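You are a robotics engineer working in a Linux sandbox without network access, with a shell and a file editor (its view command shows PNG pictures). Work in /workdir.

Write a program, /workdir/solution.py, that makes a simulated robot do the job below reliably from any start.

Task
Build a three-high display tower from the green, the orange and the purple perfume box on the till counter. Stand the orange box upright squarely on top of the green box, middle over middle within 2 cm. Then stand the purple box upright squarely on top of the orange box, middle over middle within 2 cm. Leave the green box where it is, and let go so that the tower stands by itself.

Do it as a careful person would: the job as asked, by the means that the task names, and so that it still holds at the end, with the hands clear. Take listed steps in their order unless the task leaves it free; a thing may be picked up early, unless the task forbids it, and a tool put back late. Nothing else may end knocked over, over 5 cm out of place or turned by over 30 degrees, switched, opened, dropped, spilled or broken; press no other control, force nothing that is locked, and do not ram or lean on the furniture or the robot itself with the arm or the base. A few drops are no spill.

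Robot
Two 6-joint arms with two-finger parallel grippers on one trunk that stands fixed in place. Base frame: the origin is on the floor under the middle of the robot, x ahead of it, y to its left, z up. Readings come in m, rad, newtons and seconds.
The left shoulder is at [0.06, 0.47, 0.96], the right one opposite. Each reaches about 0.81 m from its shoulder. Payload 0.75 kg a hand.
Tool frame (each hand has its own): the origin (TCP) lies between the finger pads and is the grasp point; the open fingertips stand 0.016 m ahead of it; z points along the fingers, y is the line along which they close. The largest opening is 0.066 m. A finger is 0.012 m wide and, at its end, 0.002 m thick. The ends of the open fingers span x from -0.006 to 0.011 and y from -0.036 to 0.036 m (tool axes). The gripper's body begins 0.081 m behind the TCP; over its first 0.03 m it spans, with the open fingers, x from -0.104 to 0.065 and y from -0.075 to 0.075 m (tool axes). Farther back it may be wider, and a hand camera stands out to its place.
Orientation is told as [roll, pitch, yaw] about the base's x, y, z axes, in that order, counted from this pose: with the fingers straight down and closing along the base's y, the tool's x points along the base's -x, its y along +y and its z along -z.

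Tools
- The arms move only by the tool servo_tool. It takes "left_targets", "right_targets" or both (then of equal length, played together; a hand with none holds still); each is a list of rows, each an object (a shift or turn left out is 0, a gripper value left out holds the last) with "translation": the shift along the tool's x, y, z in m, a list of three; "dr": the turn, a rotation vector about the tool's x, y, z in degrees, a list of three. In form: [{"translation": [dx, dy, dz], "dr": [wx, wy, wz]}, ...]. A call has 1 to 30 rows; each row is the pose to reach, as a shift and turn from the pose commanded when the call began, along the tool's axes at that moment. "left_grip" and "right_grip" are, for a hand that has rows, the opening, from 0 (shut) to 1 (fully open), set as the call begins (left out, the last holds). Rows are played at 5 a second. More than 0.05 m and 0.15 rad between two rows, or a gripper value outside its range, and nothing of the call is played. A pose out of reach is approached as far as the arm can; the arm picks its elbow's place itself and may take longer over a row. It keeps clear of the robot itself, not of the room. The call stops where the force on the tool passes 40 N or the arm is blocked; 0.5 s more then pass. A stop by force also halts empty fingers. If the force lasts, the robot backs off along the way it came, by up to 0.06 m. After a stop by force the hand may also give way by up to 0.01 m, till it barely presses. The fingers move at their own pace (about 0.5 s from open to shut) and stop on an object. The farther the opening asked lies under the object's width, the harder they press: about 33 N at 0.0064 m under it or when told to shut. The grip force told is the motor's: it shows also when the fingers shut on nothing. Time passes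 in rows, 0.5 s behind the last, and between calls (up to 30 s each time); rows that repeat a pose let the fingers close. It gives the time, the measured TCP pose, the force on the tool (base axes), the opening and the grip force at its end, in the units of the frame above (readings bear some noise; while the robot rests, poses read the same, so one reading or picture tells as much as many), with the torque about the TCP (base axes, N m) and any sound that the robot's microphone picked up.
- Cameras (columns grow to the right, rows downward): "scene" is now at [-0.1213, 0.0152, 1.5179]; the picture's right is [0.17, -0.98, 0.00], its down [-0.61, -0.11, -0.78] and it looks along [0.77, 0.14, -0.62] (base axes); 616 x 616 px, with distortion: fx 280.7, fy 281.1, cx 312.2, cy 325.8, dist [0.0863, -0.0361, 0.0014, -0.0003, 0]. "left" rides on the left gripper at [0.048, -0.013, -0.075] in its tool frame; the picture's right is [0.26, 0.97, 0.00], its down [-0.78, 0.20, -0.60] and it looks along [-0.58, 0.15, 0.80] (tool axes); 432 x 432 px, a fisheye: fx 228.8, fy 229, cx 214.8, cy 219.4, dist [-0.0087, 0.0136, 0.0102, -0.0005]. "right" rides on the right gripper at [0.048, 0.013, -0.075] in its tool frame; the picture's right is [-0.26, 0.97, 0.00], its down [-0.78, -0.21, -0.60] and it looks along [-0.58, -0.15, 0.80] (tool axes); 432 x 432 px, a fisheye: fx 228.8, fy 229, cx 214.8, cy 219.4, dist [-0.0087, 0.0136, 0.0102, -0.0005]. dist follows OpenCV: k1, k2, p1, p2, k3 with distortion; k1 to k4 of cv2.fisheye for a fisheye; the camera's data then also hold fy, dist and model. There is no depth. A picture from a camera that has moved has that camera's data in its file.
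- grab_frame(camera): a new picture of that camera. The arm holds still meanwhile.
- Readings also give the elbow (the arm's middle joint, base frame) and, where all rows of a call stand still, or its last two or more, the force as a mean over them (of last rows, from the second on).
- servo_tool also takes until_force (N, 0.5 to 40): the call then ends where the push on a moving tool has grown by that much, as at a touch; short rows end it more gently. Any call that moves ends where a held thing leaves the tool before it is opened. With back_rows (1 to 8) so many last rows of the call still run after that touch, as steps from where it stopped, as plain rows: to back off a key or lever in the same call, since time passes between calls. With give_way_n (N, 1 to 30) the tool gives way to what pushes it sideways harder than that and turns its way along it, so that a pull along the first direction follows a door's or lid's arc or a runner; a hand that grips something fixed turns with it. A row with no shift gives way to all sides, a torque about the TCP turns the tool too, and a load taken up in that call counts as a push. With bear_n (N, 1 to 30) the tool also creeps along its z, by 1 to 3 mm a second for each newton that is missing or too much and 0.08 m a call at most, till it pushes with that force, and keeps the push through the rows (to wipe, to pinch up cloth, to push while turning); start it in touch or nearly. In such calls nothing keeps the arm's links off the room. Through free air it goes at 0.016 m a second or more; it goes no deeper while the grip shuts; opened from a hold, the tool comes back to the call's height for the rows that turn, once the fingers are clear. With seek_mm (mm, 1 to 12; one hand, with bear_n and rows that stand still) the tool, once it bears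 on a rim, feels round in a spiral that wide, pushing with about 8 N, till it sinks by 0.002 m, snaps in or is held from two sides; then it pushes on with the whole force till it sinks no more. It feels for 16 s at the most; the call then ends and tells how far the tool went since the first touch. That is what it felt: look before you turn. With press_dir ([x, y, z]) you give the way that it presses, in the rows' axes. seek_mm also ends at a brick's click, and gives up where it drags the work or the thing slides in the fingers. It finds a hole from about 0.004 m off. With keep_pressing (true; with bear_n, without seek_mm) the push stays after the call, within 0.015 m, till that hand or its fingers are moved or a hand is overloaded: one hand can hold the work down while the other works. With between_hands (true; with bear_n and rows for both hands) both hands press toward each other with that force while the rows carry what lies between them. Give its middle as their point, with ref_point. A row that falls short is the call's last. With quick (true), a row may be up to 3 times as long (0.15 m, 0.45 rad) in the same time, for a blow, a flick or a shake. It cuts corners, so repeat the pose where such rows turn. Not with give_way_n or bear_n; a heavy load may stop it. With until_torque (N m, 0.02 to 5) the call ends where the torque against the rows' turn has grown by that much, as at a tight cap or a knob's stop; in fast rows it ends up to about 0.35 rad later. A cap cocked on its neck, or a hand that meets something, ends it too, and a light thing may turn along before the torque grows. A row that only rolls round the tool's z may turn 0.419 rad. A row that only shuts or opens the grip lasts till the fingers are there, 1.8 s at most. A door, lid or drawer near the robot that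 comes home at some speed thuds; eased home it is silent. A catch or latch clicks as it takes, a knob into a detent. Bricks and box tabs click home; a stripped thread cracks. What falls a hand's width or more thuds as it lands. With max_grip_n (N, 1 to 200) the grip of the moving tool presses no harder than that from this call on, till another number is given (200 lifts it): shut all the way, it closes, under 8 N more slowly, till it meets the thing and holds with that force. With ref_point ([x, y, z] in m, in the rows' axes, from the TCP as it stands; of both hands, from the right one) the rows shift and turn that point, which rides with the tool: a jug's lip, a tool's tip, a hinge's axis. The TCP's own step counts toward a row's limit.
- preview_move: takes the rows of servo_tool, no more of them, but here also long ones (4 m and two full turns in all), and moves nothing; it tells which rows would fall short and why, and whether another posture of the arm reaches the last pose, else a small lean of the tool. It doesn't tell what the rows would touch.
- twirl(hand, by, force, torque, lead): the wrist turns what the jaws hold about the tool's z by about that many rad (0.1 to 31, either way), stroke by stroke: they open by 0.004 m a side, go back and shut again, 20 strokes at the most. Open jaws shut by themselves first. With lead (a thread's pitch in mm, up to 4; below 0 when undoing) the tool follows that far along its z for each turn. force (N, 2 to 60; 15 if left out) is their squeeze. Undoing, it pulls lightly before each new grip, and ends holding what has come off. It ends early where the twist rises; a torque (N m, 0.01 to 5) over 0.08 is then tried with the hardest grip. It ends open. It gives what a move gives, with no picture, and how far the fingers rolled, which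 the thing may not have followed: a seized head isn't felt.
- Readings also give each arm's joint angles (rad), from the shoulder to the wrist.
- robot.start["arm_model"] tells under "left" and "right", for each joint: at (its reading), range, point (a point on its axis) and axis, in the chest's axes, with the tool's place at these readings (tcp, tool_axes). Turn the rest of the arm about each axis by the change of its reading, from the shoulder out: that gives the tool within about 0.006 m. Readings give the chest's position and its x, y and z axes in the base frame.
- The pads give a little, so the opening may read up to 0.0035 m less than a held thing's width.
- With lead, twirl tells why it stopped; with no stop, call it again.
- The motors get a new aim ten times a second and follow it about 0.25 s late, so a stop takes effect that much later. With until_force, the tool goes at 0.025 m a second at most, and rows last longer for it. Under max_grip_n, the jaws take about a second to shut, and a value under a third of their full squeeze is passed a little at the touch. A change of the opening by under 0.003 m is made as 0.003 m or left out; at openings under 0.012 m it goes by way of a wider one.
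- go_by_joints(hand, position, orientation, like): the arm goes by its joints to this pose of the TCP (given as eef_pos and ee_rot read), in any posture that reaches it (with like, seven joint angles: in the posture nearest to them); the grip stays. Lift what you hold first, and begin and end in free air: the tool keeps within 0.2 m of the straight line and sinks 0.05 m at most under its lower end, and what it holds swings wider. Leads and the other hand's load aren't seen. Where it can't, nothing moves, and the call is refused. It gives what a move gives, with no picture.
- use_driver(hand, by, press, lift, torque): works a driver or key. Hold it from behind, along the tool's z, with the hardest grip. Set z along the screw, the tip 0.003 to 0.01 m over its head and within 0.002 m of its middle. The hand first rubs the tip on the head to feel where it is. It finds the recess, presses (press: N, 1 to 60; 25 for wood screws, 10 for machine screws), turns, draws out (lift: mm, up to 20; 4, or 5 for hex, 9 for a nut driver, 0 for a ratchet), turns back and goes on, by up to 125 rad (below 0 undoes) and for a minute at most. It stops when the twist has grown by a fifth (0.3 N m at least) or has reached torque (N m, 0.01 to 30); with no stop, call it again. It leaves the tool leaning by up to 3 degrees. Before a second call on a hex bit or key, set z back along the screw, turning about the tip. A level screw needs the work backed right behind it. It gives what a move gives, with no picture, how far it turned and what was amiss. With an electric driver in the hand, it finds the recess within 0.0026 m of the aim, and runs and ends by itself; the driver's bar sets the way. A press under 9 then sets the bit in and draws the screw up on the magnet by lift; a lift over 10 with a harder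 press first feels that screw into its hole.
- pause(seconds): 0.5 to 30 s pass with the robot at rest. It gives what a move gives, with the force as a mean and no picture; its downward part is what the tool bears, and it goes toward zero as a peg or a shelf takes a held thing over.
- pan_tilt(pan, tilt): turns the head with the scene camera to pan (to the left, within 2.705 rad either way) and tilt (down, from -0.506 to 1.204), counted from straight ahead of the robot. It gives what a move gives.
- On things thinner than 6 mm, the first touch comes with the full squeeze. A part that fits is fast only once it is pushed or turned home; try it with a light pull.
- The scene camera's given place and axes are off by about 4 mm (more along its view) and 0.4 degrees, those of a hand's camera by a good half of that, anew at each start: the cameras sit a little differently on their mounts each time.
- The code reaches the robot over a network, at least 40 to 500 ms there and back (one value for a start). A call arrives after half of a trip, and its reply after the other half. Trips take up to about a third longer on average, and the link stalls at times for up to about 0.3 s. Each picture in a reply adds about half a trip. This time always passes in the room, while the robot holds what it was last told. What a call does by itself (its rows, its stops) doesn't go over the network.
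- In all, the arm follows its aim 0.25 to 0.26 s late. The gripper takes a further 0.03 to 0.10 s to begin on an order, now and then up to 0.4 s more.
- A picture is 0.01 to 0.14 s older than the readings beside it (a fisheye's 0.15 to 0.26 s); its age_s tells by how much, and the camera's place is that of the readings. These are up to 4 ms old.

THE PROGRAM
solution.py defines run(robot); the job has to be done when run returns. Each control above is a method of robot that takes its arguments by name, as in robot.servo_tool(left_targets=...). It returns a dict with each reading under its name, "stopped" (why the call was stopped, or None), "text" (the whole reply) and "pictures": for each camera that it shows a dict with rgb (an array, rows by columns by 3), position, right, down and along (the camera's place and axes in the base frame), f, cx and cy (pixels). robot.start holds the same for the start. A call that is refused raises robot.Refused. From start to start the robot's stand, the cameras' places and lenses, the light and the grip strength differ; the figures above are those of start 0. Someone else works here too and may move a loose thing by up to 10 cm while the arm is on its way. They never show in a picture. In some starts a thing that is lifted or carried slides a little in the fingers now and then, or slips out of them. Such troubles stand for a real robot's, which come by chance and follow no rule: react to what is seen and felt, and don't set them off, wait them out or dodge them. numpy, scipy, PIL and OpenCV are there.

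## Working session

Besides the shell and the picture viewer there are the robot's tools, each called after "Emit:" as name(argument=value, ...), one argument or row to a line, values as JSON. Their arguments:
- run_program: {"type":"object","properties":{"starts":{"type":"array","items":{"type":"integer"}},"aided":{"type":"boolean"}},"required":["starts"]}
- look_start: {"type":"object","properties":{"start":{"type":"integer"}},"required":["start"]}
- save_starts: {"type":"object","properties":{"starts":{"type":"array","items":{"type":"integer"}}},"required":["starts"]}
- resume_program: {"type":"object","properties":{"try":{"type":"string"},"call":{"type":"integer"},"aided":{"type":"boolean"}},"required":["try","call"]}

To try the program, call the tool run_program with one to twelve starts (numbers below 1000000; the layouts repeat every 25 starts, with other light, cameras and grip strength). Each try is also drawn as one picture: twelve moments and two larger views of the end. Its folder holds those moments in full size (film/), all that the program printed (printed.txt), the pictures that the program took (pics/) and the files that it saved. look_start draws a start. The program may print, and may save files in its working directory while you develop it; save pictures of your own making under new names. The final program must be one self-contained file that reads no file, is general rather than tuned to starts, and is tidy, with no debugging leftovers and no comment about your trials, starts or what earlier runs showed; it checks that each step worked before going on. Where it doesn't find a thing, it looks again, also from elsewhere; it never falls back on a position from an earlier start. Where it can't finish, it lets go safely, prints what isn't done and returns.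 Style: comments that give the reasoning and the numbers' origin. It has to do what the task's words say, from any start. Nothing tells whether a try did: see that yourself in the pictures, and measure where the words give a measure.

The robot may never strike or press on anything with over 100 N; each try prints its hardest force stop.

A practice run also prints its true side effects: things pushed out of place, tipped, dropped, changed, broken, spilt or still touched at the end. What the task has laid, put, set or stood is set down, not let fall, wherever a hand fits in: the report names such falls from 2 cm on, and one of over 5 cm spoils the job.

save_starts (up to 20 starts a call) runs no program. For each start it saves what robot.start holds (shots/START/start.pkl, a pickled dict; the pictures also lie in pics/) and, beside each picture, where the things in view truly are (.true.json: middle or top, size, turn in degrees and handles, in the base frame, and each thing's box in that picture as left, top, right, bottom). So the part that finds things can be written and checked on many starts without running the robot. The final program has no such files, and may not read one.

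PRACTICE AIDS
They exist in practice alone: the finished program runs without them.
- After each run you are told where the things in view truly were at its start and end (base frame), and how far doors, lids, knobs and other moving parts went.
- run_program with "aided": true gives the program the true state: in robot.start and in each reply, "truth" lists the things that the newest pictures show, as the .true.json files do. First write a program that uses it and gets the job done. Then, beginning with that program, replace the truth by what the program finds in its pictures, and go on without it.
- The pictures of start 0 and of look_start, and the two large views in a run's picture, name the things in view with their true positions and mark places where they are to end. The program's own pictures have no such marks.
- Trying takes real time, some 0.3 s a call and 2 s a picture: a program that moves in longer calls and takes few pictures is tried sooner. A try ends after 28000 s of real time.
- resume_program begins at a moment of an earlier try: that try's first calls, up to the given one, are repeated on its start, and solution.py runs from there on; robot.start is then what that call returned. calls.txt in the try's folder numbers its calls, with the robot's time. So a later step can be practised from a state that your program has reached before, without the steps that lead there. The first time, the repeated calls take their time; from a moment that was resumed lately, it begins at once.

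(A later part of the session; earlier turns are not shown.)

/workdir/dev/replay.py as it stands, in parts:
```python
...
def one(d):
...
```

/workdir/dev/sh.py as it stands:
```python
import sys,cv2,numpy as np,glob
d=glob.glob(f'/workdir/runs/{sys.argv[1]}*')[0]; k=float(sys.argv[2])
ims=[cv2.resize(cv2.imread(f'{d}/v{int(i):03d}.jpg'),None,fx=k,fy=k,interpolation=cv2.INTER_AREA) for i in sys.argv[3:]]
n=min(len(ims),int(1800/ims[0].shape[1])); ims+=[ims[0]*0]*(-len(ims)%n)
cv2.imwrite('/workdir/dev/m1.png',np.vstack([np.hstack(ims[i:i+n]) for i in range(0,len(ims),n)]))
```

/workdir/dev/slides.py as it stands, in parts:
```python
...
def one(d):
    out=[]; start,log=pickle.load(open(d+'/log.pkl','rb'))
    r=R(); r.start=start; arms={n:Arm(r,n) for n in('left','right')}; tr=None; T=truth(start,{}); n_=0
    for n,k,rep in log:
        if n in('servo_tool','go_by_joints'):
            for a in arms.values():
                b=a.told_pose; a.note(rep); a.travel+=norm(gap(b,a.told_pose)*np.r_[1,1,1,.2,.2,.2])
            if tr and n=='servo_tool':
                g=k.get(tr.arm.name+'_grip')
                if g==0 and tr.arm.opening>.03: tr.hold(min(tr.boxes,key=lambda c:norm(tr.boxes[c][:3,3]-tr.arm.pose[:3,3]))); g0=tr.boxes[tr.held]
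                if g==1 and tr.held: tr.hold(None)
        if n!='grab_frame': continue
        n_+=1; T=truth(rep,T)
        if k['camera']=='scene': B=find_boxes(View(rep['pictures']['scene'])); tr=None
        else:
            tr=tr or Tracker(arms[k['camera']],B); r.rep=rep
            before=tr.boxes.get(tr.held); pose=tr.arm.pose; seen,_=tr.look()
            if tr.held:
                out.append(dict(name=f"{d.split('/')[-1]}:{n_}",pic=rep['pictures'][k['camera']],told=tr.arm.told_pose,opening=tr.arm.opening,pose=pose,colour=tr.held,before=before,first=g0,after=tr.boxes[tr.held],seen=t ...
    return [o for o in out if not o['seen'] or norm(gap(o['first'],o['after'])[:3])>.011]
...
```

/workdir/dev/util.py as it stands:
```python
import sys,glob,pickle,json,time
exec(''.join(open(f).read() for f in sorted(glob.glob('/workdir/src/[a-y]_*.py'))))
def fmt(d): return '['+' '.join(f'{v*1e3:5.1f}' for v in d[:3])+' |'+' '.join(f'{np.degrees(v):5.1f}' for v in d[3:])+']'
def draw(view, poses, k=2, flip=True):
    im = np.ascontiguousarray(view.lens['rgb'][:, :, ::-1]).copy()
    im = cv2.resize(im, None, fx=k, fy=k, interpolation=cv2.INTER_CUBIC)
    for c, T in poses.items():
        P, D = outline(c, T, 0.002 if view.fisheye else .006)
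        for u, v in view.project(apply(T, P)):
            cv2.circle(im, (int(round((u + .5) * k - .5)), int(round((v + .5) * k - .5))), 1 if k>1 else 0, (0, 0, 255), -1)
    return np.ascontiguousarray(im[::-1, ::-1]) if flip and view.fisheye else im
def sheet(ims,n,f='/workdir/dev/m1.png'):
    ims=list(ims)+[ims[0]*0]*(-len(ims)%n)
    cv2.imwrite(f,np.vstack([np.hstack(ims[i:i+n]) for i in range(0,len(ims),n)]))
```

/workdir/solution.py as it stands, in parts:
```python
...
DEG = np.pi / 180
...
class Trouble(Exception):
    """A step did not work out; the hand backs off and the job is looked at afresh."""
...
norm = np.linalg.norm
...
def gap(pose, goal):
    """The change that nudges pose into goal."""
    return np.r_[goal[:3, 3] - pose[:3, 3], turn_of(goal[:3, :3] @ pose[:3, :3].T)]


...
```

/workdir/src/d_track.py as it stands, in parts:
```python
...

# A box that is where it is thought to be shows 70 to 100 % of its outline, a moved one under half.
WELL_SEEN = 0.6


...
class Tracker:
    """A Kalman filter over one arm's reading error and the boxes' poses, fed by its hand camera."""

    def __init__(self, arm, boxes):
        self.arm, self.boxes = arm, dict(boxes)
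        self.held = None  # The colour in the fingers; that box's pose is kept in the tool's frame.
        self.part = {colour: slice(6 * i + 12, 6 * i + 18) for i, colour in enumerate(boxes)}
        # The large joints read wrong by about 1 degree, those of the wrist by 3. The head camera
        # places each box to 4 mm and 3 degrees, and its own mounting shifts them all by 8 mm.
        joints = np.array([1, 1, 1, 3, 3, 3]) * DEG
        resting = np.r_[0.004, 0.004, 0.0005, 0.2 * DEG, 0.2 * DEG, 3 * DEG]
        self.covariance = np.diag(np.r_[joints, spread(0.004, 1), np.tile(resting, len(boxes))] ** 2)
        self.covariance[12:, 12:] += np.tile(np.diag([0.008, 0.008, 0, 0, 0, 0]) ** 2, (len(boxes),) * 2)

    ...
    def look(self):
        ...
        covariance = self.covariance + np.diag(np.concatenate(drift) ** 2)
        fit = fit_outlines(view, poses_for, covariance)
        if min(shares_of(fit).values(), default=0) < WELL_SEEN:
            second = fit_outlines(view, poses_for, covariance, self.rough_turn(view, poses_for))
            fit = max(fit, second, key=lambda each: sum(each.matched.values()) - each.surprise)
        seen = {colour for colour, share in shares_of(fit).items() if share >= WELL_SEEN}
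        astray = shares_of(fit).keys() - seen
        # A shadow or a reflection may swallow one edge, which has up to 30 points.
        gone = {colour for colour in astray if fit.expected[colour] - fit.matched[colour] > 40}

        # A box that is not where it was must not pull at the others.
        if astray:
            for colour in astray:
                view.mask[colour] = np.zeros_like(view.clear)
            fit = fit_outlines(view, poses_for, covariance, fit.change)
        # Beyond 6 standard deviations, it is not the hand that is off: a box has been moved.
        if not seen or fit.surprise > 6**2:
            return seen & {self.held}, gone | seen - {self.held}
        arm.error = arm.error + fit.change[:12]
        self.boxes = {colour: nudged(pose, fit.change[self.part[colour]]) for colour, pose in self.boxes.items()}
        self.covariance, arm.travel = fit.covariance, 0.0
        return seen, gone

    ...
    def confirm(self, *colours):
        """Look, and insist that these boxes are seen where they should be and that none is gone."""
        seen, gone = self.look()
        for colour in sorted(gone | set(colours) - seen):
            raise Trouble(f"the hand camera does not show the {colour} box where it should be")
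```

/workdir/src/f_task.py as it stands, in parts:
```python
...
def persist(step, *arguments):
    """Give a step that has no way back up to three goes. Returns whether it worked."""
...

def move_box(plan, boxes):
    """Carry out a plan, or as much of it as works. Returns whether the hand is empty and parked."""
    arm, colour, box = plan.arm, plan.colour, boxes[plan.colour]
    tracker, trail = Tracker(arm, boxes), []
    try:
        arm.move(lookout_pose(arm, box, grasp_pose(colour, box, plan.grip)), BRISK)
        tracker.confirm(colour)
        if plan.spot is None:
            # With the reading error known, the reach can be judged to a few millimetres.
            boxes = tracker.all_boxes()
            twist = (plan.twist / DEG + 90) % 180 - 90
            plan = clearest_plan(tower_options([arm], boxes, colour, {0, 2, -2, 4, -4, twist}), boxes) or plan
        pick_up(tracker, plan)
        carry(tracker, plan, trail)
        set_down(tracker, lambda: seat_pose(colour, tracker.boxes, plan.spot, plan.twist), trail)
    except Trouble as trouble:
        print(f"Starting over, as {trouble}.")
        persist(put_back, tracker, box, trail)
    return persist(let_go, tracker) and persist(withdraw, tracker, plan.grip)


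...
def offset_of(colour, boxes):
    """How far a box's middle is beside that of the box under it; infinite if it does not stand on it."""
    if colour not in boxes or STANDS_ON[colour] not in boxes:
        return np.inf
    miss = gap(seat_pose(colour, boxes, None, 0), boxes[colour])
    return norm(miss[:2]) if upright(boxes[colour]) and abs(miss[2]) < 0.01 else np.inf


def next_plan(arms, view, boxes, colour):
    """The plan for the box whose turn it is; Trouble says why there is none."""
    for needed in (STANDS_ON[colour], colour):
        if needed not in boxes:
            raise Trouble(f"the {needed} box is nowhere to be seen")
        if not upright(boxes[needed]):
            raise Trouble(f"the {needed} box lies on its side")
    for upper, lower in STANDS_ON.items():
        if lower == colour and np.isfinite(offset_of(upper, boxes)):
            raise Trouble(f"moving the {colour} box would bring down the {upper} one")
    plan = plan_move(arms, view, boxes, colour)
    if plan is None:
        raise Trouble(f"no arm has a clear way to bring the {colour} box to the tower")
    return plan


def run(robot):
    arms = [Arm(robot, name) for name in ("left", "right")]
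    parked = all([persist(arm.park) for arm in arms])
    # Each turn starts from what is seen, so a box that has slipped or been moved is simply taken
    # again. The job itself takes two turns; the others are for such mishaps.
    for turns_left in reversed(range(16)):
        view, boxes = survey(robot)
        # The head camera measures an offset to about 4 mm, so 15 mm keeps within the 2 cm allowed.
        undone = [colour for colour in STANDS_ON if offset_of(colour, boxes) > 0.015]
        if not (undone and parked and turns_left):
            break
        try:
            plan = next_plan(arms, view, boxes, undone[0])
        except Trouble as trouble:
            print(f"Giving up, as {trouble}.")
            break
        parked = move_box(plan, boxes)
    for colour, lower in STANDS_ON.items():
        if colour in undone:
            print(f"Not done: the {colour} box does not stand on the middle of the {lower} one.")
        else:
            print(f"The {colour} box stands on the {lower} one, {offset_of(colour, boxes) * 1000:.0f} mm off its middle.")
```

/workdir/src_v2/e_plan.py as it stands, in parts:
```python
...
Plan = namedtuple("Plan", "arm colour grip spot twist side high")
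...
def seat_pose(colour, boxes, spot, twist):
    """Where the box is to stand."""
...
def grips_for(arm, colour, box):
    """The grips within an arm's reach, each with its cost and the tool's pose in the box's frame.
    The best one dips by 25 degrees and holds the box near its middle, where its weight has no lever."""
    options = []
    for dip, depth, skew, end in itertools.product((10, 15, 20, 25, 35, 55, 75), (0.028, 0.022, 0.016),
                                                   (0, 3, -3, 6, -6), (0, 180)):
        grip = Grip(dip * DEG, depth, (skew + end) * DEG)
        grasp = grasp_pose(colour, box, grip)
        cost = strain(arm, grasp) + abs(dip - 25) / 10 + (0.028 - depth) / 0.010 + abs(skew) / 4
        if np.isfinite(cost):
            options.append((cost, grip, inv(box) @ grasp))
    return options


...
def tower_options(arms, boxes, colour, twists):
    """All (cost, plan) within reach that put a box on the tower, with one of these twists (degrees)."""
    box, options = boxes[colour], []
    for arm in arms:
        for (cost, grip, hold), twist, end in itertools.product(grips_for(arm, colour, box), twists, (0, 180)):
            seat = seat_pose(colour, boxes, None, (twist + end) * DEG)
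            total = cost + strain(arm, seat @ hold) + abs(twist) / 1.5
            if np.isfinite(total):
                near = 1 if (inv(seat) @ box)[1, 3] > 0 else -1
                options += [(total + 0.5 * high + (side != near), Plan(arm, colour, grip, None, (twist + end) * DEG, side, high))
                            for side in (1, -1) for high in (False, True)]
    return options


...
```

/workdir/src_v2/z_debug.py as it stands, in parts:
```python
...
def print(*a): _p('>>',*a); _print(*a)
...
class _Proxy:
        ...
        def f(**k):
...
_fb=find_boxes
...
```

```bash
cd /workdir && cat > dev/low.py <<'E'
# first-fit shares that come near the limits, over all logs
exec(open('/workdir/dev/replay.py').read().split("if __name__")[0])
_sh=shares_of; _lk=Tracker.look; _fb=find_boxes
def shares_of(f): L['first']=f; return _sh(f)
def find_boxes(v): L['n']+=1; return _fb(v)
def lk(s):
    L['n']+=1; r=_lk(s); f=L['first']
    for c in f.matched:
        a,b=f.matched[c],f.expected[c]
        if b>=20 and a<.75*b and (b-a>22 or c==s.held): L['o'].append(f"{L['n']}:{c[0]}{a}/{b}{'H'*(c==s.held)}")
    if f.surprise>12: L['o'].append(f"{L['n']}:s{f.surprise:.0f}")
    return r
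Tracker.look=lk
def two(d):
    L['n']=0; L['o']=[]; one(d); return d.split('/')[-1]+' '+' '.join(L['o'])+'\n' if L['o'] else ''
if __name__=='__main__':
    ds=[d for n in sys.argv[1:] for d in sorted(glob.glob(f'/workdir/runs/{n}'))]
    with Pool(2) as p: print(''.join(p.map(two,ds)))
E
python3 dev/low.py '007*' '008*' '009*' '010*' '011*' '012*'; python3 dev/sh.py 008_start10 0.6 12; cp dev/m1.png dev/m2.png; python3 dev/sh.py 011_start4 0.6 15 11; python3 -c "
import cv2,numpy as np
cv2.imwrite('dev/m1.png',np.hstack([cv2.imread('dev/m2.png'),cv2.imread('dev/m1.png')]))"
```

```text
007_start2 20:p59/83H
008_start10 12:g73/113
008_start5 14:o0/24
008_start8 14:o0/26 15:o0/25
009_start11 15:o1/26 16:o0/24
009_start14 16:o0/25
009_start28 20:g86/120
010_start6448 15:o0/23
010_start9772 15:o0/24
011_start1 25:g74/104
011_start2 21:o0/25 22:o0/24
011_start3 4:g60/151
011_start4 8:g13/44 9:g10/44 11:g16/55 15:g68/104
011_start5 56:o0/26 57:o0/25
011_start6 4:g77/151
011_start7 4:g71/151
012_start10 33:g75/114
012_start12 28:p57/79H
012_start16 17:o0/25
012_start17 9:o56/80H
012_start2 16:o0/25 29:o0/24
012_start5 23:o0/26
```

View /workdir/dev/m1.png

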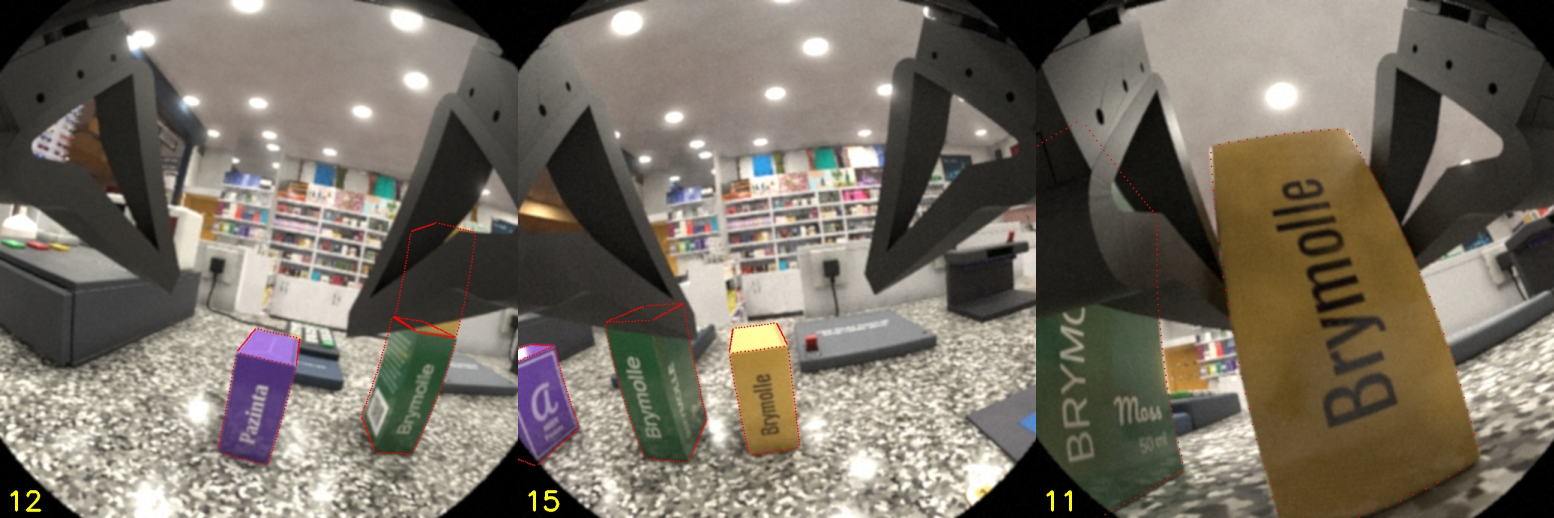

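```bash
cd /workdir && python3 dev/sh.py 012_start17 0.5 9; cp dev/m1.png dev/m2.png; python3 dev/sh.py 012_start12 0.5 28; cp dev/m1.png dev/m3.png; python3 dev/sh.py 007_start2 0.5 20; python3 -c "
import cv2,numpy as np
cv2.imwrite('dev/m1.png',np.hstack([cv2.imread('dev/m%d.png'%i) for i in (2,3,1)]))"
```

```text
(no output)
```

View /workdir/dev/m1.png

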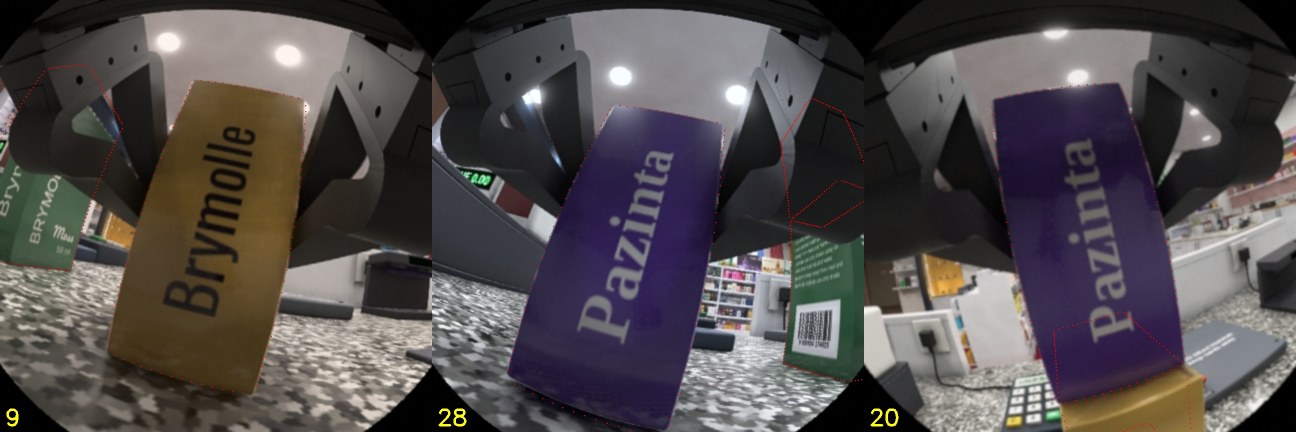

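```bash
cd /workdir && python3 - <<'E'
def sub(p,*pairs):
    p='/workdir/src/'+p; s=open(p).read()
    for a,b in pairs:
        assert s.count(a)==1,(p,a); s=s.replace(a,b)
    open(p,'w').write(s)
sub('d_track.py',
('''# A box that is where it is thought to be shows 70 to 100 % of its outline, a moved one under half.
WELL_SEEN = 0.6
''','''# A box that is where it is thought to be shows 65 to 100 % of its outline, a moved one under half.
WELL_SEEN, BADLY_SEEN = 0.6, 0.5
'''),
('''    def __init__(self, arm, boxes):
        self.arm, self.boxes = arm, dict(boxes)
''','''    def __init__(self, arm, boxes, wary):
        self.arm, self.boxes = arm, dict(boxes)
        self.wary = wary  # Whether to stop also for a box that seems gone but is not needed just then.
'''),
('''        gone = {colour for colour in astray if fit.expected[colour] - fit.matched[colour] > 40}
''','''        gone = {colour for colour, share in shares_of(fit).items()
                if self.wary and share < BADLY_SEEN and fit.expected[colour] - fit.matched[colour] > 40}
'''),
('''        for colour in sorted(gone | set(colours) - seen):
            raise Trouble(f"the hand camera does not show the {colour} box where it should be")
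''','''        missing = gone | (set(colours) - seen)
        if missing:
            raise Trouble(f"the hand camera does not show the {min(missing)} box where it should be")
'''),
('gone | seen - {self.held}','gone | (seen - {self.held})'))
sub('f_task.py',
('def move_box(plan, boxes):','def move_box(plan, boxes, wary):'),
('Tracker(arm, boxes), []','Tracker(arm, boxes, wary), []'),
('''def next_plan(''','''def unmoved(before, after):
    """Whether two surveys agree, to the 8 mm by which the head camera may err."""
    return before.keys() == after.keys() and all(norm(gap(before[c], after[c])[:3]) < 0.008 for c in after)


def next_plan('''),
('''    parked = all([persist(arm.park) for arm in arms])
''','''    parked, before = all([persist(arm.park) for arm in arms]), {}
'''),
('''        parked = move_box(plan, boxes)
''','''        # If all is as it was a turn ago, no box had been moved, and that false alarm must not recur.
        parked, before = move_box(plan, boxes, wary=not unmoved(before, boxes)), boxes
'''),
('measures an offset to about 4 mm','measures an offset to about 5 mm'))
E
sed -i "s/Tracker(arms\[k\['camera'\]\],B)/Tracker(arms[k['camera']],B,True)/" dev/replay.py dev/slides.py
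./build.sh final; awk 'length>115{print FILENAME": "FNR": "length}' solution.py; python3 -m pyflakes solution.py 2>&1 | head; grep -n -B3 -A1 '^# -----' solution.py | cut -c1-110
```

```text
solution.py: 221: 116
solution.py: 431: 117
solution.py: 519: 118
solution.py: 610: 119
solution.py: 670: 116
solution.py: 892: 129
solution.py: 913: 123
solution.py: 1199: 122
python3.13: No module named pyflakes
41-    """A step did not work out; the hand backs off and the job is looked at afresh."""
42-
43-
44:# ---------------------------------------------------------------------------------- geometry
45-
--
133-    return np.vstack([finger, finger * [1, -1, 1], body, wrist])
134-
135-
136:# ------------------------------------------------------------------------------------ vision
137-
--
435-    return ((speckle > 0.5 * usual) & (cv2.blur(view.saturation, (3, 3)) < 0.12)).astype(np.float32)
436-
437-
438:# -------------------------------------------------------------------------------------- arms
439-
--
612-
613-
614-
615:# ---------------------------------------------------------------------- tracking from the hand
616-
--
739-        if missing:
740-            raise Trouble(f"the hand camera does not show the {min(missing)} box where it should be")
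741-
742:# ---------------------------------------------------------------------------------- planning
743-
--
933-    return plan
934-
935-
936:# ---------------------------------------------------------------------------- handling a box
937-
--
1126-    return persist(let_go, tracker) and persist(withdraw, tracker, plan.grip)
1127-
1128-
1129:# ----------------------------------------------------------------------------------- the job
1130-
```

```bash
cd /workdir && python3 - <<'E'
import glob,re
def sub(p,*pairs):
    p='/workdir/src/'+p; s=open(p).read()
    for a,b in pairs:
        assert s.count(a)==1,(p,a); s=s.replace(a,b)
    open(p,'w').write(s)
sub('e_plan.py',
('''            seat = seat_pose(colour, boxes, None, (twist + end) * DEG)
''','''            turn = (twist + end) * DEG
            seat = seat_pose(colour, boxes, None, turn)
'''),
('Plan(arm, colour, grip, None, (twist + end) * DEG, side, high)','Plan(arm, colour, grip, None, turn, side, high)'),
('''    options = []
    for arm in arms:
        for (cost, grip, hold), (rank, spot) in itertools.product(grips_for(arm, colour, boxes[colour]), enumerate(spots)):
''','''    box, options = boxes[colour], []
    for arm in arms:
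        for (cost, grip, hold), (rank, spot) in itertools.product(grips_for(arm, colour, box), enumerate(spots)):
'''))
sub('f_task.py',
('''            print(f"The {colour} box stands on the {lower} one, {offset_of(colour, boxes) * 1000:.0f} mm off its middle.")''',
 '''            millimetres = round(1000 * offset_of(colour, boxes))
            print(f"The {colour} box stands on the {lower} one, about {millimetres} mm off its middle.")'''))
F=sorted(glob.glob('/workdir/src/[a-y]_*.py'))
for f in F:
    s=open(f).read().strip('\n')
    s=re.sub(r'^# -+ (.*)$',lambda m:'# '+'-'*(92-len(m[1]))+' '+m[1],s,flags=re.M)
    open(f,'w').write(s+('\n' if f==F[-1] else '\n\n\n'))
E
./build.sh final; rm -rf src_v3; cp -r src src_v3; awk 'length>120' solution.py; python3 - <<'E'
import ast,re
s=open('/workdir/solution.py').read(); t=ast.parse(s)
names=[n.name for n in ast.walk(t) if isinstance(n,(ast.FunctionDef,ast.ClassDef))]+[x.id for n in t.body if isinstance(n,ast.Assign) for x in ast.walk(n.targets[0]) if isinstance(x,ast.Name)]
print('unused',[n for n in names if len(re.findall(r'\b'+n+r'\b',s))<2], 'open(' in s, len(s.splitlines()))
E
```

```text
unused ['run'] False 1201
```

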